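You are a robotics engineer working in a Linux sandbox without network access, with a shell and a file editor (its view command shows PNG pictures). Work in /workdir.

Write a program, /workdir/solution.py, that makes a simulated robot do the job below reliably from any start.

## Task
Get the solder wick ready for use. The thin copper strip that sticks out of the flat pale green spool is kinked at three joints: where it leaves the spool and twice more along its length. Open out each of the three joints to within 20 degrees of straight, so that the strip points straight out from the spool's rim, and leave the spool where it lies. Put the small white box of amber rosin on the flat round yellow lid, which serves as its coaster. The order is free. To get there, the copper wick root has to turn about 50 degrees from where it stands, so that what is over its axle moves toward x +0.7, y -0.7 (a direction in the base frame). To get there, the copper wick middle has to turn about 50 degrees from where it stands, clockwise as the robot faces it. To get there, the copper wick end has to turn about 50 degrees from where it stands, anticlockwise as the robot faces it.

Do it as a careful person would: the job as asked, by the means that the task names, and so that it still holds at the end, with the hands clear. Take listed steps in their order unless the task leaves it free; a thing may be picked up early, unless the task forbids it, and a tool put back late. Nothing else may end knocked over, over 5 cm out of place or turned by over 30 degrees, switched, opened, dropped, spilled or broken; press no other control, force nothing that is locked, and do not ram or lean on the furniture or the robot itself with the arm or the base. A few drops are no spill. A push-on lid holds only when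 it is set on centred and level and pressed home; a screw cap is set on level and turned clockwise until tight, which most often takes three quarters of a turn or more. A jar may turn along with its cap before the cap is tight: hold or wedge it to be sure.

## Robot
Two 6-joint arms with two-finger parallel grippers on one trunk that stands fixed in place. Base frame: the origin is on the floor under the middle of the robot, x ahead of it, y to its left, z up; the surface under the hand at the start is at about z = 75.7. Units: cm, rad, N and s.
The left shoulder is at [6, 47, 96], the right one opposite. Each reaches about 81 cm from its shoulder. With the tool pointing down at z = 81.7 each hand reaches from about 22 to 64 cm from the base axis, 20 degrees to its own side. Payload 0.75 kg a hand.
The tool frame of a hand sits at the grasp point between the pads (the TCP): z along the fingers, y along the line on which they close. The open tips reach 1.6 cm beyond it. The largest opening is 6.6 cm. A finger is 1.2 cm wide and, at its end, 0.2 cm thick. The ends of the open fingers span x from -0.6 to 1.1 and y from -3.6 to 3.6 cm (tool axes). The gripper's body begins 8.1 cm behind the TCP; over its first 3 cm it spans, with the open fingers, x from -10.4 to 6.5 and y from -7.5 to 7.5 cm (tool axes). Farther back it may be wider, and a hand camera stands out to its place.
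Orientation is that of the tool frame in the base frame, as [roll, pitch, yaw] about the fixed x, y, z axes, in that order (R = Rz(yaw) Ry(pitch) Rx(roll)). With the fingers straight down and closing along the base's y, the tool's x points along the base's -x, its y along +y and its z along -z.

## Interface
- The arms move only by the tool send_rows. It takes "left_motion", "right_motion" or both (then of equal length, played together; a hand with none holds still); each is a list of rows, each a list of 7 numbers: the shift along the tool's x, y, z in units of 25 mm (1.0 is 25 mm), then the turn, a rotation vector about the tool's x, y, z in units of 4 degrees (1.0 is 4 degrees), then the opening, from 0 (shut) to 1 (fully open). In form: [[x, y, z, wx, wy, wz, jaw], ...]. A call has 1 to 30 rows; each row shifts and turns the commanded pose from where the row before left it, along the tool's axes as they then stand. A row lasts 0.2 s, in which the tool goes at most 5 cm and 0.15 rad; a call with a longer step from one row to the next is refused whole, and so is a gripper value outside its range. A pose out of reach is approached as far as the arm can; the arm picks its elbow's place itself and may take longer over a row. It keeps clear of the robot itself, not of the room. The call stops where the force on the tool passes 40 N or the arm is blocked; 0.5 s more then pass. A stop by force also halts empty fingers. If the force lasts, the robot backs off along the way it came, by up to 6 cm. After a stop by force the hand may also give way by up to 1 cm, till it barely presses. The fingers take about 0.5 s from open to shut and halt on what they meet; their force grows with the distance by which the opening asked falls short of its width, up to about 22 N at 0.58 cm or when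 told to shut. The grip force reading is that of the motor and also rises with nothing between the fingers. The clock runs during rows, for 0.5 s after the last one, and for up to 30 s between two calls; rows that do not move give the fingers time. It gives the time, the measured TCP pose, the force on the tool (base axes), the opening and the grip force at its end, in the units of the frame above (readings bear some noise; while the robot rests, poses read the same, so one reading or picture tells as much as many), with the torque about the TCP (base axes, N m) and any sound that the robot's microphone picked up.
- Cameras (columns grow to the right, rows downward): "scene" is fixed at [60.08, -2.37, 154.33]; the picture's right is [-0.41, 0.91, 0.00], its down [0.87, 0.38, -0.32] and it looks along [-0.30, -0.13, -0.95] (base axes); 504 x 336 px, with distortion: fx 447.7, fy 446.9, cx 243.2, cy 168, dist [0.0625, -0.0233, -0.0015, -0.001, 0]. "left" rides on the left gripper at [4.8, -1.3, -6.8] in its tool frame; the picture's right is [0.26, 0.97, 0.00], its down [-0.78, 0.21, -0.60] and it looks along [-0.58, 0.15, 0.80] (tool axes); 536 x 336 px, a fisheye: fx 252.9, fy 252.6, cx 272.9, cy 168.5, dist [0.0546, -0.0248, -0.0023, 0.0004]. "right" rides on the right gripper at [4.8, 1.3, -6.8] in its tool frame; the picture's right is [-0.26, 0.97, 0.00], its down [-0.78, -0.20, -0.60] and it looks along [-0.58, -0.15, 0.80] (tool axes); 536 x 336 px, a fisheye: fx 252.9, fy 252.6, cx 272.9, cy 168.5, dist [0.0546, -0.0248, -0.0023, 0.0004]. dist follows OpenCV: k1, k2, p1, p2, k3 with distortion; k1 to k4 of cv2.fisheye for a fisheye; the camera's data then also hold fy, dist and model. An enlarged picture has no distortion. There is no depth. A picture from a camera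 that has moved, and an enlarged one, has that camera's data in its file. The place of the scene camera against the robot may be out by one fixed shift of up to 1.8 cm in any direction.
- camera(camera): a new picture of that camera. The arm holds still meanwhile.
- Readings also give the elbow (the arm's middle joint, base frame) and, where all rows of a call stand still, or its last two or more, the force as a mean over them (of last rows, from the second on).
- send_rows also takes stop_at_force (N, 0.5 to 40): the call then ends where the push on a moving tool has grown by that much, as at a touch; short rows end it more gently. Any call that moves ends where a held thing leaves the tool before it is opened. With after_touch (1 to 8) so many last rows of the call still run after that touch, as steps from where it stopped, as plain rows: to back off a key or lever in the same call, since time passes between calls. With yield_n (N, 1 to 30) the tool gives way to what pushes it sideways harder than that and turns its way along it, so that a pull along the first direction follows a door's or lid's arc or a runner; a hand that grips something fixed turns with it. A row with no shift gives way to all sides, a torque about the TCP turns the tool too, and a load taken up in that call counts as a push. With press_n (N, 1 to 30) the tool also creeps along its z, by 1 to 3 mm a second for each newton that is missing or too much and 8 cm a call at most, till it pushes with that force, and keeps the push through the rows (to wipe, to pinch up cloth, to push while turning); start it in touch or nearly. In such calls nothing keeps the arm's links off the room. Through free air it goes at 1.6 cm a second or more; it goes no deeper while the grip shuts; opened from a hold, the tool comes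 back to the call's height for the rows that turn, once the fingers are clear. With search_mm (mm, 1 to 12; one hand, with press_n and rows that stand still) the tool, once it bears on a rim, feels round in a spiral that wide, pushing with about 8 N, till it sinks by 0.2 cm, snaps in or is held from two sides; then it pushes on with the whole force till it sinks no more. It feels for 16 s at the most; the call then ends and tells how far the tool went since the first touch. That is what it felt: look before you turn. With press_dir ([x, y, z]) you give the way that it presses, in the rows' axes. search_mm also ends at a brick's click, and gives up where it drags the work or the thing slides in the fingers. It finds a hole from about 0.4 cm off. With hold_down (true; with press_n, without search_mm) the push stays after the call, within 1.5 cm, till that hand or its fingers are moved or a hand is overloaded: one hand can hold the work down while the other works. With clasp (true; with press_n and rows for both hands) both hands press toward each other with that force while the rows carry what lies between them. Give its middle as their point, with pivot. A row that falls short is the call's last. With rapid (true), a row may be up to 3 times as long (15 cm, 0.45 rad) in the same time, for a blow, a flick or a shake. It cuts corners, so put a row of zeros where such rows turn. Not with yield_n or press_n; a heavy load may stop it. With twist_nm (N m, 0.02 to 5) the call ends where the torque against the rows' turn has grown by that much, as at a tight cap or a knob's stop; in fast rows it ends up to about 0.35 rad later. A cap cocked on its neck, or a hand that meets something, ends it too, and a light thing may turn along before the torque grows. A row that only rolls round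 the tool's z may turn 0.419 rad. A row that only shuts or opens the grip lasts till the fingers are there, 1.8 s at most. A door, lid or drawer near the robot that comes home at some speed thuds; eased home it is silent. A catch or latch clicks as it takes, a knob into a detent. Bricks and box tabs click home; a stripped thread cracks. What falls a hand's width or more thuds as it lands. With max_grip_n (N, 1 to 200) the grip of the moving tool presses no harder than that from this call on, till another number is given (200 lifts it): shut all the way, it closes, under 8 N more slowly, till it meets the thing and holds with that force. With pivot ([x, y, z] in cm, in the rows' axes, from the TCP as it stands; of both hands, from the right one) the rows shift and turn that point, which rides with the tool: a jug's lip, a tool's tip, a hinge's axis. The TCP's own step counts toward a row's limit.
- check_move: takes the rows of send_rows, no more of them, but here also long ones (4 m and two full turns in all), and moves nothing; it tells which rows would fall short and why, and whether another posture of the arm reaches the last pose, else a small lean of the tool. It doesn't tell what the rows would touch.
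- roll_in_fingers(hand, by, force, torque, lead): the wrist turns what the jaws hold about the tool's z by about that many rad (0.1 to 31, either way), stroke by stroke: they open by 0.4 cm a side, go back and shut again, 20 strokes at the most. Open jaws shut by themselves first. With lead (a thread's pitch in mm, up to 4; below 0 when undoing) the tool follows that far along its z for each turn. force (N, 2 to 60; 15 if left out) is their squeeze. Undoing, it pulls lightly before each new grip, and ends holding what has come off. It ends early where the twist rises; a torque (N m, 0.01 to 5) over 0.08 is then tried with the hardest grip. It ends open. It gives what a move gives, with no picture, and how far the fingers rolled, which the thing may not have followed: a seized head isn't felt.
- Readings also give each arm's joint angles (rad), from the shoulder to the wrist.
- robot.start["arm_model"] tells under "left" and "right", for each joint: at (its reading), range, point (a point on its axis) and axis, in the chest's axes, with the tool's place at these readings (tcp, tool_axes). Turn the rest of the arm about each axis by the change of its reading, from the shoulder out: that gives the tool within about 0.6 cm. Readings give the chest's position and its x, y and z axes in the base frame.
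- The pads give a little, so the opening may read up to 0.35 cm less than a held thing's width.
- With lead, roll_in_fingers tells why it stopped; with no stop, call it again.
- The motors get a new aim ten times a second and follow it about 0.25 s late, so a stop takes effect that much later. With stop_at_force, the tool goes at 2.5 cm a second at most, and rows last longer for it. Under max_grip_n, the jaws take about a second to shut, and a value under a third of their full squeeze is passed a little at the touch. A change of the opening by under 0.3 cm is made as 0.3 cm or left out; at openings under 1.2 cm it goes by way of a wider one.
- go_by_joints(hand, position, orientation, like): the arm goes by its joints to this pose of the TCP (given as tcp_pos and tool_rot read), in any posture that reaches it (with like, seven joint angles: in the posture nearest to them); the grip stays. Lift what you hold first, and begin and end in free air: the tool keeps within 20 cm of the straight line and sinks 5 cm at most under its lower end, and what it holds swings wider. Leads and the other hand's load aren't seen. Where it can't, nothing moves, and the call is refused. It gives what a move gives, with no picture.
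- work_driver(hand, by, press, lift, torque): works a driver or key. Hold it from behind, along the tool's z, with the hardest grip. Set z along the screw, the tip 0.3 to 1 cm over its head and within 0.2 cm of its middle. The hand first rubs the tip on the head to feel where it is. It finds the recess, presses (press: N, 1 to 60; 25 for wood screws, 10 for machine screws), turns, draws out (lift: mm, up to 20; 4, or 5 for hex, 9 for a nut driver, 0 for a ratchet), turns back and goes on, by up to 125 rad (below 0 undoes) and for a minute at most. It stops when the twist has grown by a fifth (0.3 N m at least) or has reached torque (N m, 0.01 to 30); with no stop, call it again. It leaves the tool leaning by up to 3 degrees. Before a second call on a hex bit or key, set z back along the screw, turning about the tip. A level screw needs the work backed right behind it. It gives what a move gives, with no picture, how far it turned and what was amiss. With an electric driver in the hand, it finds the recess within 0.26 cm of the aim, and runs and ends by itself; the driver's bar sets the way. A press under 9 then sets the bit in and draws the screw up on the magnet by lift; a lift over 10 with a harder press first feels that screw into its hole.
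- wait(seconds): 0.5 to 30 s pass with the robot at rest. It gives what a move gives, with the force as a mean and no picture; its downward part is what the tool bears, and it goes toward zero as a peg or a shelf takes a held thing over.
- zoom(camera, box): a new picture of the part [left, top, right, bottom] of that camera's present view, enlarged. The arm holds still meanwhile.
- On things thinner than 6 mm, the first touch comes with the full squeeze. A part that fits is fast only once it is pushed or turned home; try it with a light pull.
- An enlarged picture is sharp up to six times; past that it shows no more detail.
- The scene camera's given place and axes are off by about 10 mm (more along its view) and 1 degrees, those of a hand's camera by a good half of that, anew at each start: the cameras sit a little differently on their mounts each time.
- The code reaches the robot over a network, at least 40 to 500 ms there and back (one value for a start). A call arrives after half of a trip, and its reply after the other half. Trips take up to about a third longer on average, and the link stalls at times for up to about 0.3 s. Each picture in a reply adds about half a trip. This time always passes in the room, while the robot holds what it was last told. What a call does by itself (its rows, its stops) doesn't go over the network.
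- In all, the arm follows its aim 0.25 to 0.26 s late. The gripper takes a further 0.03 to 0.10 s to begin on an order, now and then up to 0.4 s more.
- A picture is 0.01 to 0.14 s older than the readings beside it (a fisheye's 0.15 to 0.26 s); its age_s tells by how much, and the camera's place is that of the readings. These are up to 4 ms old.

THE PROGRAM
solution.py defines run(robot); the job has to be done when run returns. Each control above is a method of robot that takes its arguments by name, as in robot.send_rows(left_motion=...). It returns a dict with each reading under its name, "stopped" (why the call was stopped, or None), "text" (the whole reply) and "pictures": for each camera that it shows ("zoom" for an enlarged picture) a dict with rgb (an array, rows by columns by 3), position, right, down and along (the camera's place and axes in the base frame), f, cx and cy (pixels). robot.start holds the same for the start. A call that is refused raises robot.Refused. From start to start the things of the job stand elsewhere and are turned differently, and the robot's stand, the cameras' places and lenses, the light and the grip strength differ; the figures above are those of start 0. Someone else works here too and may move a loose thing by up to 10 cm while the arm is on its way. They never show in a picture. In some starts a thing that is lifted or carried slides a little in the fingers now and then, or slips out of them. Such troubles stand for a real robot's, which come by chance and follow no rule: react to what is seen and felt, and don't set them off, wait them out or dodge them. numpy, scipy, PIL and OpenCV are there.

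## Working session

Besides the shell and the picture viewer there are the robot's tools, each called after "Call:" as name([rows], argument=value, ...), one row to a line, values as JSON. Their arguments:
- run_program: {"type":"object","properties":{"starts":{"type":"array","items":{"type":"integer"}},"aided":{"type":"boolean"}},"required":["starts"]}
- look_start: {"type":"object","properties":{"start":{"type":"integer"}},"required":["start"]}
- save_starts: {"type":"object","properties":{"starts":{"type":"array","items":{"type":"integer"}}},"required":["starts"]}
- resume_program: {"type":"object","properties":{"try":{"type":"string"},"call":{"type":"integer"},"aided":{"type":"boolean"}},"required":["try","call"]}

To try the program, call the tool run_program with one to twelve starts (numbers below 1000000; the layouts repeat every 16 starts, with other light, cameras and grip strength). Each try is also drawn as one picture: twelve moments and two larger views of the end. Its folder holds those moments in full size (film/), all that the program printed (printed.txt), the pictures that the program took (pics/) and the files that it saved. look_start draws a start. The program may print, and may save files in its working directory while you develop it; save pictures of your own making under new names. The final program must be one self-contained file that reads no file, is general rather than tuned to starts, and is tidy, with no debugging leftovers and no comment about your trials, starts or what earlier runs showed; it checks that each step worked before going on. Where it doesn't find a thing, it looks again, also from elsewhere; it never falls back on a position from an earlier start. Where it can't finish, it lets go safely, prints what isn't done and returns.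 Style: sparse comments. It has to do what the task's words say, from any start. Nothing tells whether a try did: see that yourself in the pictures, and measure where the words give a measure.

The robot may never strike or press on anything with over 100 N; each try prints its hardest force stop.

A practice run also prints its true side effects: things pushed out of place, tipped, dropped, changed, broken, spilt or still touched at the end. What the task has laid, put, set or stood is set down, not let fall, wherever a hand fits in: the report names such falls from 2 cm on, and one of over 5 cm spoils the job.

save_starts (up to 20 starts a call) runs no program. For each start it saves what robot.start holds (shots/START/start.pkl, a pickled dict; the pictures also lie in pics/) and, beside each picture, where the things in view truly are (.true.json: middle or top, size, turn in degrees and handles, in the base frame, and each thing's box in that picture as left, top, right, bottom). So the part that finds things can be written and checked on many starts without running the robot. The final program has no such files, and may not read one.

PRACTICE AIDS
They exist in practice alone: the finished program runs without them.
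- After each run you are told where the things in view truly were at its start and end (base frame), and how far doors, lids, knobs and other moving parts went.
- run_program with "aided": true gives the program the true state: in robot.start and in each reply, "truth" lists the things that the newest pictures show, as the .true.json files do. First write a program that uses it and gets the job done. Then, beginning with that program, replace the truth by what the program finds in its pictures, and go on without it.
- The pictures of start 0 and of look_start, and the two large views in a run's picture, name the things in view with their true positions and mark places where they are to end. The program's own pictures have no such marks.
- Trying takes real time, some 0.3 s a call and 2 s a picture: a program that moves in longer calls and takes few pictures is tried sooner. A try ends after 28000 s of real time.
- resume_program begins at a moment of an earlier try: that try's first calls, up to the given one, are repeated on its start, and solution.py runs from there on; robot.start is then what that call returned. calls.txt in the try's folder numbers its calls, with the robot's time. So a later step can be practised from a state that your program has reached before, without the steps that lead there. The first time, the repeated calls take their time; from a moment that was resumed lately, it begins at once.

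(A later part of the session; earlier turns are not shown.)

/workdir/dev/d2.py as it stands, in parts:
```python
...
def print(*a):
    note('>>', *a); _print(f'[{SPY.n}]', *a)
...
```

```bash
cd /workdir/dev; cat p6.py
```

```text
# ---------------------------------------------------------------- job

ROUNDS = 14
MOVED = 3.0
CROWDED = 8.0
CENTRED, ON_LID = 1.1, 2.0
STRAIGHT, FLAT_KINKS = 20.0, np.array([-4.0, 2.0, 0.0])


class Job:
    def __init__(self, robot):
        self.robot = robot
        self.hands = [Hand(robot, side) for side in ("left", "right")]
        self.things, self.fixtures, self.room = {}, None, None
        self.straight_at, self.missed_at = None, None
        self.box_error, self.placings = np.inf, 0

    def undone(self):
        checks = {"straighten the strip": self.straight_at is not None,
                  "put the box on the lid": self.box_error < ON_LID}
        return [step for step, done in checks.items() if not done]

    def work(self):
        """Takes stock and does one step; True once nothing is left to do."""
        self.survey()
        box_done = self.box_error < (CENTRED if self.placings < 2 else ON_LID)
        if box_done and self.straight_at is not None:
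            return True
        if box_done or (self.straight_at is None and not self.box_in_the_way()):
            self.straighten(*self.choose(plan_press))
        else:
            self.move_box(*self.choose(plan_box))
        return False

    def box_in_the_way(self):
        cost = plan_press(self.room, self.hands)[0]
        return cost > CROWDED and plan_box(self.room, self.hands)[0] < cost + CROWDED

    def clear(self):
        """Sets down what is still held and takes both hands away, the lower one first."""
        for hand in sorted(self.hands, key=lambda hand: hand.pose[2]):
            if self.room and hand.pose[2] < BENCH + GATE_HEIGHT - 2:
                if hand.opening == 0 and hand.width > 1:
                    hand.touch_down(np.array([*hand.pose[:2], BENCH + GRIP_HEIGHT, *hand.pose[3:]]))
                    hand.move(opening=min(hand.width + 2, FULL_OPENING), rest=3)
                hand.rise(1.5)
                hand.move(moved(self.room.gate(hand, hand.aim), 1.5 * UP), pace=2)
            hand.park()

    # ------------------------------------------------------------ looking

    def survey(self):
        self.box_error = np.inf
        self.clear()
        scene = View(self.robot.camera(camera="scene")["pictures"]["scene"])

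        def look(centre, radius):
            return View(self.robot.zoom(camera="scene", box=scene.frame(centre, radius))["pictures"]["zoom"])

        before, found, spots = self.things, {}, spot_things(scene)
        for name in MODELS:
            for spot in (spots[name], before[name].at if name in before else None):
                if spot is not None and found.get(name) is None:
                    found[name] = self.examine(look, name, spot, found)
            found[name] = found.get(name) or self.look_round(name, found)
        self.things, self.box_error = found, apart(found["box"].at, found["lid"].at)
        if self.fixtures is None:
            chart = Chart(scene, (47, 0, BENCH), (37, 50), 0.25)
            self.fixtures = chart, find_cabinet(chart, found), find_mat(chart, found)
        spool = found["spool"]
        if self.straight_at is not None and apart(self.straight_at, spool.place(strip_joints((0, 0, 0))[3])) > 2.5:
            self.straight_at = None
        # From above, the kinks cannot be told; a strip not known to lie flat is given its full height.
        spool.kinks = np.array([50, -50, 50]) if self.straight_at is None else FLAT_KINKS
        self.room = Room(*self.fixtures, found)

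    @staticmethod
    def examine(look, name, spot, found):
        raised = name == "box" and apart(spot, found["lid"].at) < LID_RADIUS + 0.7
        thing = sight(look, name, Thing([*spot[:2], BENCH + LID_HEIGHT * raised]), 1.2, ANY_YAW)
        if thing is None or thing.clarity < 0.4:
            return None
        raised = name == "box" and apart(thing.at, found["lid"].at) < LID_RADIUS
        thing.at[2] = BENCH + LID_HEIGHT * raised
        return thing

    def look_round(self, name, found):
        """Seeks with the hands' cameras what the scene camera does not show."""
        for hand in self.hands:
            if hand.camera_offset is None:
                self.calibrate(hand, found.get("spool"))
            for point in grid((45, 58), np.sign(hand.lookout[1]) * np.array([0, 12]), [BENCH]):
                hand.face(point)
                picture = self.robot.camera(camera=hand.side)["pictures"][hand.side]
                spot = spot_things(hand.view(picture))[name]
                thing = None if spot is None else self.examine(hand.look, name, spot, found)
                if thing is not None:
                    hand.park()
                    return thing
            hand.park()
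        raise Trouble(f"no camera shows the {name}")

    @staticmethod
    def calibrate(hand, spool):
        hand.find_own_tips(spool.at if spool else np.array([45, 0, BENCH]))
        seen = spool and sight(hand.look, "spool", spool, 1.8, 5)
        if seen and apart(seen.at, spool.at) < 1.5 * MOVED:
            hand.align(seen.at - spool.at)

    def choose(self, planner):
        """The planner's choice, made with the chosen hand's camera calibrated."""
        while True:
            cost, hand, *plan = planner(self.room, self.hands)
            if cost >= HOPELESS:
                raise Trouble("neither hand can get there safely")
            if hand.camera_offset is not None:
                return hand, *plan
            self.calibrate(hand, self.things["spool"])
            hand.park()

    def see(self, hand, name, known, doubt, yaw_doubt, load=None):
        """Measures a thing with the hand's camera. Glare may hide it, so a miss is checked from beside."""
        def look():
            hand.move(rest=1)
            return sight(lambda *area: hand.look(*area, load), name, known, doubt, yaw_doubt)

        start, seen = hand.pose, look()
        for pose in self.room.sidesteps(hand, load):
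            if seen is None:
                hand.glide(pose, step=2.5, within=1.0)
                seen = look()
                hand.glide(start, step=2.5)
        return seen

    def missed_before(self, known):
        """Whether the scene camera has found the thing again just where a hand's camera missed it."""
        return self.missed_at is not None and apart(self.missed_at, known.at) < 1

    def meet(self, hand, name, pose, opening):
        """Brings the hand to its gate and aligns it on the thing, unless that was moved meanwhile."""
        known = self.things[name]
        hand.move(self.room.gate(hand, pose), opening=opening)
        again = self.missed_before(known)
        seen = self.see(hand, name, known, 1.1 * (1 + again), 6)
        if seen is None or apart(seen.at, known.at) > MOVED * (1 + again):
            self.missed_at = known.at
            if again:
                hand.forget_calibration()
            raise Trouble(f"the {hand.side} camera does not find the {name} where it was")
        hand.align(seen.at - known.at)
        return Thing(known.at, seen.yaw if seen.clarity > 0.8 else known.yaw, known.kinks)

    def follow(self, hand, name, known, doubt):
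        seen = self.see(hand, name, known, doubt, 4)
        if seen is None:
            raise Trouble(f"the {hand.side} camera lost the {name}")
        return seen

    # ------------------------------------------------------------ strip

    def straighten(self, hand, angles):
        """Presses the strip down on the bench, joint by joint, till it is seen to be straight."""
        def pose_on(spool, kinks, mark):
            return posed(hand, spool.place(along_strip(kinks, mark)), angles + (spool.yaw, 0, 0))

        def inspect(spool):
            views = []
            for mark, ahead, height in ((2.8, 0.7, 5.0), (3.8, 1.6, 6.5), (1.6, 0.0, 7.5)):
                pose = pose_on(spool, (0, 0, 0), mark)
                hand.glide(moved(backed(pose, height), ahead * heading(pose[3])), step=3, within=1.0)
                views.append(self.follow(hand, "spool", spool, 0.7))
                if views[-1].clarity > 0.86:
                    break
            spool = max(views, key=lambda seen: seen.clarity)
            if spool.clarity < 0.55:
                raise Trouble("the strip does not show clearly")
            return spool

        spool = self.things["spool"]
        spool = inspect(self.meet(hand, "spool", pose_on(spool, (0, 0, 0), VALLEY), 0))
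        for _ in range(6):
            if np.abs(spool.kinks - FLAT_KINKS).max() < 12:
                break
            # Tips that came down on a steep slope would squeeze the strip away, and the spool with it.
            peak, valley, end = strip_joints(spool.kinks)[1:, 2]
            mark = VALLEY if valley > 0.6 else PEAK if 4 * peak > end else END
            start, end = pose_on(spool, spool.kinks, mark), pose_on(spool, (0, 0, 0), mark)
            hand.glide(moved(start, 1.5 * UP), step=1.5)
            hand.glide(moved(start, 0.5 * UP), within=0.3)
            hand.touch_down(end)
            hand.rise(1.5)
            spool = inspect(spool)
        if np.abs(spool.kinks).max() > STRAIGHT - 3:
            raise Trouble(f"the strip is still kinked by {np.abs(spool.kinks).max():.0f} degrees")
        self.straight_at = spool.place(strip_joints((0, 0, 0))[3])

    # ------------------------------------------------------------ box

    def move_box(self, hand, grip, target):
        box = self.things["box"]
        box = self.meet(hand, "box", grip.pose(box.at, box.yaw), grip.opening)
        for height in (4.5, 2.8):
            hand.glide(backed(grip.pose(box.at, box.yaw), height), step=2.5)
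            box = self.follow(hand, "box", box, 0.5)
        pick = grip.pose(box.at, box.yaw)
        hand.glide(pick, within=0.3)
        hand.move(opening=0, rest=4)
        if abs(hand.width - grip.width) > 0.45:
            hand.shun()
            hand.move(opening=grip.opening, rest=3)
            raise Trouble("the fingers did not close on the box")

        way = grip.route(self.room, pick, target)[1]
        hand.rise(way[0, 2] - hand.pose[2])
        self.carry(hand, grip, way[1:])
        end = grip.pose(target, way[-1, 3] - grip.across - grip.askew)
        if target[2] > BENCH:
            known = self.things["lid"]
            lid = self.see(hand, "lid", known, 1.4, 0, grip.load())
            if lid is None and not self.missed_before(known):
                self.missed_at = known.at
                self.carry(hand, grip, way[-2::-1])
                self.set_down(hand, grip, pick)
                raise Trouble(f"the {hand.side} camera does not find the lid where it was")
            end = moved(end, (lid or known).at - known.at)
            self.placings += 1
        self.set_down(hand, grip, end)
        self.things["box"] = Thing(target)

    @staticmethod
    def carry(hand, grip, way):
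        for pose in way:
            hand.glide(pose, step=2.5)
            if hand.width < grip.width - 0.6:
                raise Trouble("the box slipped out of the fingers")

    def set_down(self, hand, grip, pose):
        self.carry(hand, grip, [np.array([*pose[:2], max(hand.pose[2], pose[2] + 1), *pose[3:]])])
        hand.touch_down(pose)
        hand.move(opening=grip.opening, rest=3)
        hand.rise(1.5)
        hand.glide(backed(pose, 3.5), step=1.5, within=1.0)


def run(robot):
    job = Job(robot)
    for _ in range(ROUNDS):
        try:
            if job.work():
                print("The strip is straight and the box stands on the lid.")
                return
        except (Trouble, robot.Refused) as trouble:
            print(f"Looking again: {trouble}")
    try:
        job.survey()
    except (Trouble, robot.Refused) as trouble:
        print(f"No last look: {trouble}")
    print("Not done:", ", ".join(job.undone()) or "nothing")
```

```bash
cd /workdir/runs/038_start193; ls; cat printed.txt; sed -n 95,152p calls.txt | cut -c1-220
```

```text
calls.txt
film
film.png
pics
printed.txt
solution.py
Looking again: no camera shows the box
Looking again: no camera shows the box
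Looking again: no camera shows the box
Looking again: no camera shows the box
Looking again: no camera shows the box
Looking again: no camera shows the box
Looking again: no camera shows the box
Looking again: no camera shows the box
Looking again: no camera shows the box
Looking again: no camera shows the box
Looking again: no camera shows the box
Looking again: no camera shows the box
No last look: no camera shows the box
Not done: put the box on the lid
95 132.6 s send_rows
96 132.8 s zoom
97 134.8 s send_rows
98 136.1 s send_rows
99 137.4 s send_rows
100 138.3 s send_rows
101 138.6 s zoom
102 140.4 s send_rows
103 141.3 s send_rows
104 141.5 s zoom
105 143.3 s send_rows
106 144.5 s send_rows
107 145.6 s send_rows
108 146.7 s send_rows
109 147.9 s send_rows
110 149.0 s send_rows
111 150.7 s send_rows
112 152.1 s send_rows
113 153.2 s send_rows
114 154.3 s send_rows
115 155.4 s send_rows
116 156.5 s send_rows
117 158.0 s send_rows
118 159.3 s send_rows
119 160.7 s send_rows
120 161.9 s send_rows
121 163.3 s send_rows
122 164.6 s send_rows
123 166.0 s send_rows
124 167.1 s send_rows
125 168.0 s send_rows
126 168.2 s zoom
127 169.7 s send_rows
128 170.8 s send_rows
129 171.9 s send_rows
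130 173.2 s send_rows
131 174.5 s send_rows
132 175.6 s send_rows
133 176.7 s send_rows
134 177.9 s send_rows
135 179.0 s send_rows
136 180.2 s send_rows
137 181.2 s send_rows
138 182.5 s send_rows
139 183.6 s send_rows
140 184.7 s send_rows
141 185.8 s send_rows
142 186.9 s send_rows
143 188.1 s send_rows
144 189.2 s send_rows
145 190.1 s send_rows
146 192.0 s send_rows
147 193.1 s send_rows
148 194.4 s send_rows
149 196.2 s send_rows
150 197.5 s send_rows
151 198.9 s send_rows
152 200.0 s send_rows
```

Call:
resume_program(try="038_start193", call=111, aided=true)

```text
start 193: the program ran to its end; ended at 152 s after 3 calls; force stops 0; side effects: rosin box is still touched; picture: runs/039_start193/film.png
truly, at the start (base frame, cm): copper wick root middle [48.5, -8.3, 75.9], turned to 49.9 degrees (shut -60.0, open 60.0); copper wick middle middle [49.4, -9.2, 76.5], turned to -50.0 degrees (shut -60.0, open 60.0); rosin box middle [55.8, -6.5, 76.1], turned 11.0 degrees; flux tub lid middle [55.5, 0.0, 75.4], turned -90.0 degrees; ring light switch middle [47.9, -41.2, 102.3], turned to 44.0 degrees (shut 0.0, open 44.0); flux paste tub middle [45.8, -32.8, 77.8], turned -25.0 degrees; dust blower middle [41.8, -39.7, 78.8]; microscope head middle [41.2, -45.0, 104.8], slid to -0.0 (shut -2.0, open 2.0); battery cell pack middle [58.0, -34.4, 78.2], turned -90.0 degrees; microscope cord middle [63.3, -36.9, 85.1]; heat tape roll middle [56.9, -34.5, 77.0], turned -90.0 degrees; focus knob middle [51.1, -52.6, 96.5], turned to -0.2 degrees (shut -300.0, open 300.0); grey chip middle [44.6, -49.2, 76.1], turned -94.0 degrees; green chip middle [45.8, -50.6, 76.1], turned -94.0 degrees; solder paste jar middle [41.6, -53.0, 77.5], turned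 10.0 degrees; paste jar lid middle [48.5, -53.1, 76.4], turned -90.0 degrees
truly, at the end (base frame, cm): copper wick root middle [48.2, -8.9, 75.2], turned to -8.6 degrees (shut -60.0, open 60.0); copper wick middle middle [49.3, -10.1, 75.1], turned to 7.6 degrees (shut -60.0, open 60.0); copper wick end middle [50.3, -11.5, 75.0], turned to 0.9 degrees (shut -60.0, open 60.0); rosin box middle [56.0, -6.5, 76.1], turned 12.0 degrees; flux tub lid middle [55.5, 0.0, 75.4], turned -90.0 degrees; solder wick spool middle [46.6, -6.5, 75.4], turned -92.0 degrees; suckers drawer middle [69.8, -7.1, 76.7], slid to 0.0 (shut 0.0, open 9.5); keys drawer middle [69.8, -7.1, 81.4], slid to 0.0 (shut 0.0, open 9.5); flex drawer middle [69.8, -0.4, 76.7], slid to 0.0 (shut 0.0, open 9.5); trays drawer middle [69.8, -0.4, 81.4], slid to 0.0 (shut 0.0, open 9.5); ports drawer middle [69.8, -7.1, 86.1], slid to 0.0 (shut 0.0, open 9.5); motors drawer middle [69.8, -0.4, 86.1], slid to 0.0 (shut 0.0, open 9.5); parts cabinet middle [70.7, 3.0, 82.2], turned -90.0 degrees; tips drawer middle [69.8, 6.3, 76.7], slid to 0.0 (shut 0.0, open 9.5); shields drawer middle [69.8, 6.3, 81.4], slid to 0.0 (shut 0.0, open 9.5); speakers drawer middle [69.8, 6.3, 86.1], slid to 0.0 (shut 0.0, open 9.5)
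truly, parts that move: copper wick root turns from -60 (shut) to 60 (open) degrees: 49.9 at the start, -9.6 to 49.9 on the way, -8.6 at the end; copper wick middle turns from -60 (shut) to 60 (open) degrees: -50 at the start, -55.5 to 10 on the way, 7.6 at the end; ring light switch turns from 0 (shut) to 44 (open) degrees: 44 at the start, 44 to 44 on the way, 44 at the end; microscope head slides from -20 (shut) to 20 (open) mm: -0 at the start, -0 to -0 on the way, -0 at the end; focus knob turns from -300 (shut) to 300 (open) degrees: -0.2 at the start, -0.2 to -0.2 on the way, -0.2 at the end; cameras drawer slides from 0 (shut) to 95 (open) mm: 0 at the start, 0 to 0 on the way, 0 at the end; speakers drawer slides from 0 (shut) to 95 (open) mm: 0 at the start, 0 to 0 on the way, 0 at the end; motors drawer slides from 0 (shut) to 95 (open) mm: 0 at the start, 0 to 0 on the way, 0 at the end
{'right_tcp_pos': [54.2, -6.41, 77.62], 'right_tool_rot': [3.14, 0.63, -2.967], 'right_grip_width': 1.97, 'right_gripper_force': 32.9, 'right_contact_force': [-14.3, -14.0, 4.0]}
{'name': 'rosin box', 'centre': [55.9, -6.5, 76.1], 'size': [4.8, 2.0, 2.2], 'yaw': 12.0, 'tilt': 1, 'foot_top_z': [75.0, 77.3]}
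{'name': 'flux tub lid', 'centre': [55.5, 0.0, 75.4], 'size': [7.1, 7.1, 0.9], 'yaw': -90.0, 'tilt': 0, 'foot_top_z': [75.0, 75.9]}
```

Call:
resume_program(try="038_start193", call=116, aided=true)

```text
start 193: the program ran to its end; ended at 157 s after 3 calls; force stops 0; side effects: rosin box is still touched; picture: runs/040_start193/film.png
truly, at the start (base frame, cm): copper wick root middle [48.5, -8.3, 75.9], turned to 49.9 degrees (shut -60.0, open 60.0); copper wick middle middle [49.4, -9.2, 76.5], turned to -50.0 degrees (shut -60.0, open 60.0); rosin box middle [55.8, -6.5, 76.1], turned 11.0 degrees; flux tub lid middle [55.5, 0.0, 75.4], turned -90.0 degrees; ring light switch middle [47.9, -41.2, 102.3], turned to 44.0 degrees (shut 0.0, open 44.0); flux paste tub middle [45.8, -32.8, 77.8], turned -25.0 degrees; dust blower middle [41.8, -39.7, 78.8]; microscope head middle [41.2, -45.0, 104.8], slid to -0.0 (shut -2.0, open 2.0); battery cell pack middle [58.0, -34.4, 78.2], turned -90.0 degrees; microscope cord middle [63.3, -36.9, 85.1]; heat tape roll middle [56.9, -34.5, 77.0], turned -90.0 degrees; focus knob middle [51.1, -52.6, 96.5], turned to -0.2 degrees (shut -300.0, open 300.0); grey chip middle [44.6, -49.2, 76.1], turned -94.0 degrees; green chip middle [45.8, -50.6, 76.1], turned -94.0 degrees; solder paste jar middle [41.6, -53.0, 77.5], turned 10.0 degrees; paste jar lid middle [48.5, -53.1, 76.4], turned -90.0 degrees
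truly, at the end (base frame, cm): copper wick root middle [48.2, -8.9, 75.2], turned to -8.6 degrees (shut -60.0, open 60.0); copper wick middle middle [49.3, -10.1, 75.1], turned to 7.6 degrees (shut -60.0, open 60.0); copper wick end middle [50.3, -11.5, 75.0], turned to 0.9 degrees (shut -60.0, open 60.0); rosin box middle [55.8, -6.5, 78.6], turned 12.0 degrees; flux tub lid middle [55.5, 0.0, 75.4], turned -90.0 degrees; solder wick spool middle [46.6, -6.5, 75.4], turned -92.0 degrees; keys drawer middle [69.8, -7.1, 81.4], slid to 0.0 (shut 0.0, open 9.5); suckers drawer middle [69.8, -7.1, 76.7], slid to 0.0 (shut 0.0, open 9.5); ports drawer middle [69.8, -7.1, 86.1], slid to 0.0 (shut 0.0, open 9.5); trays drawer middle [69.8, -0.4, 81.4], slid to 0.0 (shut 0.0, open 9.5); flex drawer middle [69.8, -0.4, 76.7], slid to 0.0 (shut 0.0, open 9.5); motors drawer middle [69.8, -0.4, 86.1], slid to 0.0 (shut 0.0, open 9.5); parts cabinet middle [70.7, 3.0, 82.2], turned -90.0 degrees; shields drawer middle [69.8, 6.3, 81.4], slid to 0.0 (shut 0.0, open 9.5); tips drawer middle [69.8, 6.3, 76.7], slid to 0.0 (shut 0.0, open 9.5); speakers drawer middle [69.8, 6.3, 86.1], slid to 0.0 (shut 0.0, open 9.5)
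truly, parts that move: copper wick root turns from -60 (shut) to 60 (open) degrees: 49.9 at the start, -8.6 to 49.9 on the way, -8.6 at the end; copper wick middle turns from -60 (shut) to 60 (open) degrees: -50 at the start, -50 to 7.6 on the way, 7.6 at the end; ring light switch turns from 0 (shut) to 44 (open) degrees: 44 at the start, 44 to 44 on the way, 44 at the end; microscope head slides from -20 (shut) to 20 (open) mm: -0 at the start, -0 to -0 on the way, -0 at the end; focus knob turns from -300 (shut) to 300 (open) degrees: -0.2 at the start, -0.2 to -0.2 on the way, -0.2 at the end; copper wick end turns from -60 (shut) to 60 (open) degrees: 0.9 at the start, 0.9 to 0.9 on the way, 0.9 at the end; suckers drawer slides from 0 (shut) to 95 (open) mm: 0 at the start, 0 to 0 on the way, 0 at the end; keys drawer slides from 0 (shut) to 95 (open) mm: 0 at the start, 0 to 0 on the way, 0 at the end
{'right_tcp_pos': [54.09, -6.38, 80.07], 'right_tool_rot': [3.14, 0.626, -2.971], 'right_grip_width': 1.97, 'right_gripper_force': 32.7, 'right_contact_force': [12.5, 13.6, -8.8]}
{'name': 'rosin box', 'centre': [55.8, -6.5, 78.5], 'size': [4.8, 2.0, 2.2], 'yaw': 12.0, 'tilt': 1, 'foot_top_z': [77.4, 79.7]}
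{'name': 'flux tub lid', 'centre': [55.5, 0.0, 75.4], 'size': [7.1, 7.1, 0.9], 'yaw': -90.0, 'tilt': 0, 'foot_top_z': [75.0, 75.9]}
```

Call:
resume_program(try="038_start193", call=120, aided=true)

```text
start 193: the program ran to its end; ended at 163 s after 3 calls; force stops 0; side effects: rosin box is still touched; rosin box doesn't lie flat; picture: runs/041_start193/film.png
truly, at the start (base frame, cm): copper wick root middle [48.5, -8.3, 75.9], turned to 49.9 degrees (shut -60.0, open 60.0); copper wick middle middle [49.4, -9.2, 76.5], turned to -50.0 degrees (shut -60.0, open 60.0); rosin box middle [55.8, -6.5, 76.1], turned 11.0 degrees; flux tub lid middle [55.5, 0.0, 75.4], turned -90.0 degrees; ring light switch middle [47.9, -41.2, 102.3], turned to 44.0 degrees (shut 0.0, open 44.0); flux paste tub middle [45.8, -32.8, 77.8], turned -25.0 degrees; dust blower middle [41.8, -39.7, 78.8]; microscope head middle [41.2, -45.0, 104.8], slid to -0.0 (shut -2.0, open 2.0); battery cell pack middle [58.0, -34.4, 78.2], turned -90.0 degrees; microscope cord middle [63.3, -36.9, 85.1]; heat tape roll middle [56.9, -34.5, 77.0], turned -90.0 degrees; focus knob middle [51.1, -52.6, 96.5], turned to -0.2 degrees (shut -300.0, open 300.0); grey chip middle [44.6, -49.2, 76.1], turned -94.0 degrees; green chip middle [45.8, -50.6, 76.1], turned -94.0 degrees; solder paste jar middle [41.6, -53.0, 77.5], turned 10.0 degrees; paste jar lid middle [48.5, -53.1, 76.4], turned -90.0 degrees
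truly, at the end (base frame, cm): copper wick root middle [48.2, -8.9, 75.2], turned to -8.6 degrees (shut -60.0, open 60.0); copper wick middle middle [49.3, -10.1, 75.1], turned to 7.6 degrees (shut -60.0, open 60.0); copper wick end middle [50.3, -11.5, 75.0], turned to 0.9 degrees (shut -60.0, open 60.0); rosin box middle [55.7, -2.8, 78.2], turned 26.0 degrees; flux tub lid middle [55.5, 0.0, 75.4], turned -90.0 degrees; solder wick spool middle [46.6, -6.5, 75.4], turned -92.0 degrees; trays drawer middle [69.8, -0.4, 81.4], slid to 0.0 (shut 0.0, open 9.5); keys drawer middle [69.8, -7.1, 81.4], slid to 0.0 (shut 0.0, open 9.5); flex drawer middle [69.8, -0.4, 76.7], slid to 0.0 (shut 0.0, open 9.5); suckers drawer middle [69.8, -7.1, 76.7], slid to 0.0 (shut 0.0, open 9.5); motors drawer middle [69.8, -0.4, 86.1], slid to 0.0 (shut 0.0, open 9.5); ports drawer middle [69.8, -7.1, 86.1], slid to 0.0 (shut 0.0, open 9.5); parts cabinet middle [70.7, 3.0, 82.2], turned -90.0 degrees; shields drawer middle [69.8, 6.3, 81.4], slid to 0.0 (shut 0.0, open 9.5); tips drawer middle [69.8, 6.3, 76.7], slid to 0.0 (shut 0.0, open 9.5); speakers drawer middle [69.8, 6.3, 86.1], slid to 0.0 (shut 0.0, open 9.5)
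truly, parts that move: copper wick root turns from -60 (shut) to 60 (open) degrees: 49.9 at the start, -8.6 to 49.9 on the way, -8.6 at the end; copper wick middle turns from -60 (shut) to 60 (open) degrees: -50 at the start, -50 to 7.6 on the way, 7.6 at the end; ring light switch turns from 0 (shut) to 44 (open) degrees: 44 at the start, 44 to 44 on the way, 44 at the end; microscope head slides from -20 (shut) to 20 (open) mm: -0 at the start, -0 to -0 on the way, -0 at the end; focus knob turns from -300 (shut) to 300 (open) degrees: -0.2 at the start, -0.2 to -0.2 on the way, -0.2 at the end; copper wick end turns from -60 (shut) to 60 (open) degrees: 0.9 at the start, 0.9 to 0.9 on the way, 0.9 at the end; keys drawer slides from 0 (shut) to 95 (open) mm: 0 at the start, 0 to 0 on the way, 0 at the end; suckers drawer slides from 0 (shut) to 95 (open) mm: 0 at the start, 0 to 0 on the way, 0 at the end
{'right_tcp_pos': [54.17, -3.07, 80.26], 'right_tool_rot': [-3.138, 0.635, -2.702], 'right_grip_width': 1.95, 'right_gripper_force': 32.7, 'right_contact_force': [-9.1, -9.3, 3.6]}
{'name': 'rosin box', 'centre': [55.7, -2.8, 78.2], 'size': [4.8, 2.0, 2.2], 'yaw': 26.0, 'tilt': 7, 'foot_top_z': [76.8, 79.6]}
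{'name': 'flux tub lid', 'centre': [55.5, 0.0, 75.4], 'size': [7.1, 7.1, 0.9], 'yaw': -90.0, 'tilt': 0, 'foot_top_z': [75.0, 75.9]}
```

Call:
resume_program(try="038_start193", call=124, aided=true)

```text
start 193: the program ran to its end; ended at 168 s after 3 calls; force stops 0; side effects: rosin box is still touched; rosin box doesn't lie flat; picture: runs/042_start193/film.png
truly, at the start (base frame, cm): copper wick root middle [48.5, -8.3, 75.9], turned to 49.9 degrees (shut -60.0, open 60.0); copper wick middle middle [49.4, -9.2, 76.5], turned to -50.0 degrees (shut -60.0, open 60.0); rosin box middle [55.8, -6.5, 76.1], turned 11.0 degrees; flux tub lid middle [55.5, 0.0, 75.4], turned -90.0 degrees; ring light switch middle [47.9, -41.2, 102.3], turned to 44.0 degrees (shut 0.0, open 44.0); flux paste tub middle [45.8, -32.8, 77.8], turned -25.0 degrees; dust blower middle [41.8, -39.7, 78.8]; microscope head middle [41.2, -45.0, 104.8], slid to -0.0 (shut -2.0, open 2.0); battery cell pack middle [58.0, -34.4, 78.2], turned -90.0 degrees; microscope cord middle [63.3, -36.9, 85.1]; heat tape roll middle [56.9, -34.5, 77.0], turned -90.0 degrees; focus knob middle [51.1, -52.6, 96.5], turned to -0.2 degrees (shut -300.0, open 300.0); grey chip middle [44.6, -49.2, 76.1], turned -94.0 degrees; green chip middle [45.8, -50.6, 76.1], turned -94.0 degrees; solder paste jar middle [41.6, -53.0, 77.5], turned 10.0 degrees; paste jar lid middle [48.5, -53.1, 76.4], turned -90.0 degrees
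truly, at the end (base frame, cm): rosin box middle [55.5, -0.3, 77.6], turned 38.0 degrees; flux tub lid middle [55.5, 0.0, 75.4], turned -90.0 degrees; solder wick spool middle [46.6, -6.5, 75.4], turned -92.0 degrees; trays drawer middle [69.8, -0.4, 81.4], slid to 0.0 (shut 0.0, open 9.5); flex drawer middle [69.8, -0.4, 76.7], slid to 0.0 (shut 0.0, open 9.5); keys drawer middle [69.8, -7.1, 81.4], slid to 0.0 (shut 0.0, open 9.5); suckers drawer middle [69.8, -7.1, 76.7], slid to 0.0 (shut 0.0, open 9.5); motors drawer middle [69.8, -0.4, 86.1], slid to 0.0 (shut 0.0, open 9.5); shields drawer middle [69.8, 6.3, 81.4], slid to 0.0 (shut 0.0, open 9.5); tips drawer middle [69.8, 6.3, 76.7], slid to 0.0 (shut 0.0, open 9.5); parts cabinet middle [70.7, 3.0, 82.2], turned -90.0 degrees; ports drawer middle [69.8, -7.1, 86.1], slid to 0.0 (shut 0.0, open 9.5); speakers drawer middle [69.8, 6.3, 86.1], slid to 0.0 (shut 0.0, open 9.5); chips drawer middle [69.8, 13.0, 81.4], slid to 0.0 (shut 0.0, open 9.5); picks drawer middle [69.8, 13.0, 76.7], slid to 0.0 (shut 0.0, open 9.5); cameras drawer middle [69.8, 13.0, 86.1], slid to 0.0 (shut 0.0, open 9.5)
truly, parts that move: copper wick root turns from -60 (shut) to 60 (open) degrees: 49.9 at the start, -8.6 to 49.9 on the way, -8.6 at the end; copper wick middle turns from -60 (shut) to 60 (open) degrees: -50 at the start, -50 to 7.6 on the way, 7.6 at the end; ring light switch turns from 0 (shut) to 44 (open) degrees: 44 at the start, 44 to 44 on the way, 44 at the end; microscope head slides from -20 (shut) to 20 (open) mm: -0 at the start, -0 to -0 on the way, -0 at the end; focus knob turns from -300 (shut) to 300 (open) degrees: -0.2 at the start, -0.2 to -0.2 on the way, -0.2 at the end; copper wick end turns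 from -60 (shut) to 60 (open) degrees: 0.9 at the start, 0.9 to 0.9 on the way, 0.9 at the end; keys drawer slides from 0 (shut) to 95 (open) mm: 0 at the start, 0 to 0 on the way, 0 at the end; suckers drawer slides from 0 (shut) to 95 (open) mm: 0 at the start, 0 to 0 on the way, 0 at the end
{'right_tcp_pos': [54.25, -0.84, 79.77], 'right_tool_rot': [3.14, 0.621, -2.493], 'right_grip_width': 1.95, 'right_gripper_force': 32.7, 'right_contact_force': [-17.6, -18.3, 2.7]}
{'name': 'rosin box', 'centre': [55.5, -0.3, 77.6], 'size': [4.8, 2.0, 2.2], 'yaw': 38.0, 'tilt': 8, 'foot_top_z': [76.2, 79.1]}
{'name': 'flux tub lid', 'centre': [55.5, 0.0, 75.4], 'size': [7.1, 7.1, 0.9], 'yaw': -90.0, 'tilt': 0, 'foot_top_z': [75.0, 75.9]}
```

Call:
resume_program(try="038_start193", call=121, aided=true)

```text
start 193: the program ran to its end; ended at 164 s after 3 calls; force stops 0; side effects: rosin box is still touched; rosin box doesn't lie flat; picture: runs/043_start193/film.png
truly, at the start (base frame, cm): copper wick root middle [48.5, -8.3, 75.9], turned to 49.9 degrees (shut -60.0, open 60.0); copper wick middle middle [49.4, -9.2, 76.5], turned to -50.0 degrees (shut -60.0, open 60.0); rosin box middle [55.8, -6.5, 76.1], turned 11.0 degrees; flux tub lid middle [55.5, 0.0, 75.4], turned -90.0 degrees; ring light switch middle [47.9, -41.2, 102.3], turned to 44.0 degrees (shut 0.0, open 44.0); flux paste tub middle [45.8, -32.8, 77.8], turned -25.0 degrees; dust blower middle [41.8, -39.7, 78.8]; microscope head middle [41.2, -45.0, 104.8], slid to -0.0 (shut -2.0, open 2.0); battery cell pack middle [58.0, -34.4, 78.2], turned -90.0 degrees; microscope cord middle [63.3, -36.9, 85.1]; heat tape roll middle [56.9, -34.5, 77.0], turned -90.0 degrees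; focus knob middle [51.1, -52.6, 96.5], turned to -0.2 degrees (shut -300.0, open 300.0); grey chip middle [44.6, -49.2, 76.1], turned -94.0 degrees; green chip middle [45.8, -50.6, 76.1], turned -94.0 degrees; solder paste jar middle [41.6, -53.0, 77.5], turned 10.0 degrees; paste jar lid middle [48.5, -53.1, 76.4], turned -90.0 degrees
truly, at the end (base frame, cm): copper wick root middle [48.2, -8.9, 75.2], turned to -8.6 degrees (shut -60.0, open 60.0); copper wick middle middle [49.3, -10.1, 75.1], turned to 7.6 degrees (shut -60.0, open 60.0); copper wick end middle [50.3, -11.5, 75.0], turned to 0.9 degrees (shut -60.0, open 60.0); rosin box middle [55.6, -2.1, 77.9], turned 30.0 degrees; flux tub lid middle [55.5, 0.0, 75.4], turned -90.0 degrees; solder wick spool middle [46.6, -6.5, 75.4], turned -92.0 degrees; trays drawer middle [69.8, -0.4, 81.4], slid to 0.0 (shut 0.0, open 9.5); flex drawer middle [69.8, -0.4, 76.7], slid to 0.0 (shut 0.0, open 9.5); keys drawer middle [69.8, -7.1, 81.4], slid to 0.0 (shut 0.0, open 9.5); suckers drawer middle [69.8, -7.1, 76.7], slid to 0.0 (shut 0.0, open 9.5); motors drawer middle [69.8, -0.4, 86.1], slid to 0.0 (shut 0.0, open 9.5); ports drawer middle [69.8, -7.1, 86.1], slid to 0.0 (shut 0.0, open 9.5); shields drawer middle [69.8, 6.3, 81.4], slid to 0.0 (shut 0.0, open 9.5); parts cabinet middle [70.7, 3.0, 82.2], turned -90.0 degrees; tips drawer middle [69.8, 6.3, 76.7], slid to 0.0 (shut 0.0, open 9.5); speakers drawer middle [69.8, 6.3, 86.1], slid to 0.0 (shut 0.0, open 9.5)
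truly, parts that move: copper wick root turns from -60 (shut) to 60 (open) degrees: 49.9 at the start, -8.6 to 49.9 on the way, -8.6 at the end; copper wick middle turns from -60 (shut) to 60 (open) degrees: -50 at the start, -50 to 7.6 on the way, 7.6 at the end; ring light switch turns from 0 (shut) to 44 (open) degrees: 44 at the start, 44 to 44 on the way, 44 at the end; microscope head slides from -20 (shut) to 20 (open) mm: -0 at the start, -0 to -0 on the way, -0 at the end; focus knob turns from -300 (shut) to 300 (open) degrees: -0.2 at the start, -0.2 to -0.2 on the way, -0.2 at the end; copper wick end turns from -60 (shut) to 60 (open) degrees: 0.9 at the start, 0.9 to 0.9 on the way, 0.9 at the end; keys drawer slides from 0 (shut) to 95 (open) mm: 0 at the start, 0 to 0 on the way, 0 at the end; suckers drawer slides from 0 (shut) to 95 (open) mm: 0 at the start, 0 to 0 on the way, 0 at the end
{'right_tcp_pos': [54.11, -2.48, 79.98], 'right_tool_rot': [-3.134, 0.625, -2.629], 'right_grip_width': 1.95, 'right_gripper_force': 32.7, 'right_contact_force': [-15.1, -15.8, 3.7]}
{'name': 'rosin box', 'centre': [55.6, -2.1, 77.9], 'size': [4.8, 2.0, 2.2], 'yaw': 30.0, 'tilt': 7, 'foot_top_z': [76.5, 79.3]}
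{'name': 'flux tub lid', 'centre': [55.5, 0.0, 75.4], 'size': [7.1, 7.1, 0.9], 'yaw': -90.0, 'tilt': 0, 'foot_top_z': [75.0, 75.9]}
```

Call:
resume_program(try="038_start193", call=145, aided=true)

```text
start 193: the program ran to its end; ended at 191 s after 3 calls; force stops 0; side effects: rosin box is still touched; picture: runs/044_start193/film.png
truly, at the start (base frame, cm): copper wick root middle [48.5, -8.3, 75.9], turned to 49.9 degrees (shut -60.0, open 60.0); copper wick middle middle [49.4, -9.2, 76.5], turned to -50.0 degrees (shut -60.0, open 60.0); rosin box middle [55.8, -6.5, 76.1], turned 11.0 degrees; flux tub lid middle [55.5, 0.0, 75.4], turned -90.0 degrees; ring light switch middle [47.9, -41.2, 102.3], turned to 44.0 degrees (shut 0.0, open 44.0); flux paste tub middle [45.8, -32.8, 77.8], turned -25.0 degrees; dust blower middle [41.8, -39.7, 78.8]; microscope head middle [41.2, -45.0, 104.8], slid to -0.0 (shut -2.0, open 2.0); battery cell pack middle [58.0, -34.4, 78.2], turned -90.0 degrees; microscope cord middle [63.3, -36.9, 85.1]; heat tape roll middle [56.9, -34.5, 77.0], turned -90.0 degrees; focus knob middle [51.1, -52.6, 96.5], turned to -0.2 degrees (shut -300.0, open 300.0); grey chip middle [44.6, -49.2, 76.1], turned -94.0 degrees; green chip middle [45.8, -50.6, 76.1], turned -94.0 degrees; solder paste jar middle [41.6, -53.0, 77.5], turned 10.0 degrees; paste jar lid middle [48.5, -53.1, 76.4], turned -90.0 degrees
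truly, at the end (base frame, cm): rosin box middle [55.2, 2.6, 77.0], turned 38.0 degrees; flux tub lid middle [55.5, 0.0, 75.5], turned -92.0 degrees; solder wick spool middle [46.6, -6.5, 75.4], turned -92.0 degrees; flex drawer middle [69.8, -0.4, 76.7], slid to 0.0 (shut 0.0, open 9.5); trays drawer middle [69.8, -0.4, 81.4], slid to 0.0 (shut 0.0, open 9.5); tips drawer middle [69.8, 6.3, 76.7], slid to 0.0 (shut 0.0, open 9.5); shields drawer middle [69.8, 6.3, 81.4], slid to 0.0 (shut 0.0, open 9.5); motors drawer middle [69.8, -0.4, 86.1], slid to 0.0 (shut 0.0, open 9.5); parts cabinet middle [70.7, 3.0, 82.2], turned -90.0 degrees; speakers drawer middle [69.8, 6.3, 86.1], slid to 0.0 (shut 0.0, open 9.5); suckers drawer middle [69.8, -7.1, 76.7], slid to 0.0 (shut 0.0, open 9.5); keys drawer middle [69.8, -7.1, 81.4], slid to 0.0 (shut 0.0, open 9.5); picks drawer middle [69.8, 13.0, 76.7], slid to 0.0 (shut 0.0, open 9.5); ports drawer middle [69.8, -7.1, 86.1], slid to 0.0 (shut 0.0, open 9.5); chips drawer middle [69.8, 13.0, 81.4], slid to 0.0 (shut 0.0, open 9.5); cameras drawer middle [69.8, 13.0, 86.1], slid to 0.0 (shut 0.0, open 9.5)
truly, parts that move: copper wick root turns from -60 (shut) to 60 (open) degrees: 49.9 at the start, 49.9 to 49.9 on the way, 49.9 at the end; copper wick middle turns from -60 (shut) to 60 (open) degrees: -50 at the start, -50 to -50 on the way, -50 at the end; ring light switch turns from 0 (shut) to 44 (open) degrees: 44 at the start, 44 to 44 on the way, 44 at the end; microscope head slides from -20 (shut) to 20 (open) mm: -0 at the start, -0 to -0 on the way, -0 at the end; focus knob turns from -300 (shut) to 300 (open) degrees: -0.2 at the start, -0.2 to -0.2 on the way, -0.2 at the end; trays drawer slides from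 0 (shut) to 95 (open) mm: 0 at the start, 0 to 0 on the way, 0 at the end; flex drawer slides from 0 (shut) to 95 (open) mm: 0 at the start, 0 to 0 on the way, 0 at the end; keys drawer slides from 0 (shut) to 95 (open) mm: 0 at the start, 0 to 0 on the way, 0 at the end
{'right_tcp_pos': [53.85, 2.09, 78.97], 'right_tool_rot': [3.14, 0.632, -2.494], 'right_grip_width': 1.95, 'right_gripper_force': 32.7, 'right_contact_force': [16.1, 16.6, 8.1]}
{'name': 'rosin box', 'centre': [55.2, 2.6, 77.0], 'size': [4.8, 2.0, 2.2], 'yaw': 38.0, 'tilt': 2, 'foot_top_z': [75.8, 78.2]}
{'name': 'flux tub lid', 'centre': [55.5, 0.0, 75.5], 'size': [7.1, 7.1, 0.9], 'yaw': -92.0, 'tilt': 2, 'foot_top_z': [75.0, 76.1]}
```

```bash
cd /workdir/runs; ls 042_start193/pics; ls 038_start193/pics | sed -n 1,80p | tr '\n' ' '
```

```text
153_right.json
153_right.png
154_left.json
154_left.png
155_scene.json
155_scene.png
000_left.json 000_left.png 000_right.json 000_right.png 000_scene.json 000_scene.png 004_scene.json 004_scene.png 005_zoom.json 005_zoom.png 006_zoom.json 006_zoom.png 007_zoom.json 007_zoom.png 010_zoom.json 010_zoom.png 012_zoom.json 012_zoom.png 014_zoom.json 014_zoom.png 015_zoom.json 015_zoom.png 021_zoom.json 021_zoom.png 026_zoom.json 026_zoom.png 053_zoom.json 053_zoom.png 078_zoom.json 078_zoom.png 102_zoom.json 102_zoom.png 108_scene.json 108_scene.png 109_zoom.json 109_zoom.png 110_zoom.json 110_zoom.png 111_zoom.json 111_zoom.png 115_zoom.json 115_zoom.png 120_zoom.json 120_zoom.png 124_zoom.json 124_zoom.png 149_zoom.json 149_zoom.png 183_scene.json 183_scene.png 184_zoom.json 184_zoom.png 185_zoom.json 185_zoom.png 186_zoom.json 186_zoom.png 188_zoom.json 188_zoom.png 190_zoom.json 190_zoom.png 193_zoom.json 193_zoom.png 194_zoom.json 194_zoom.png 196_left.json 196_left.png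 198_left.json 198_left.png 200_left.json 200_left.png 201_zoom.json 201_zoom.png 204_left.json 204_left.png 207_right.json 207_right.png 209_right.json 209_right.png 212_right.json 212_right.png 
```

```bash
cd /workdir/runs; python3 -c "
from PIL import Image
a=Image.open('038_start193/pics/149_zoom.png'); b=Image.open('042_start193/pics/153_right.png'); c=Image.open('042_start193/pics/155_scene.png'); d=Image.open('038_start193/pics/183_scene.png')
print(a.size,b.size)
W=Image.new('RGB',(1500,1100))
W.paste(a,(0,0)); W.paste(b.resize((804,504)),(696,0)); W.paste(c.crop((150,60,400,260)).resize((700,560)),(0,540)); W.paste(d.crop((150,60,400,260)).resize((700,560)),(720,540)); W.save('/tmp/m.png')
"; cat 038_start193/pics/149_zoom.json | head -c 900
```

```text
(536, 536) (536, 336)
{"position": [47.36, -4.41, 82.96], "right": [-0.4152, 0.8963, 0.1555], "down": [0.3457, -0.0027, 0.9384], "along": [0.8415, 0.4434, -0.3087], "f": 440.6, "cx": 285.9, "cy": 381.8, "age_s": 0.155}
```

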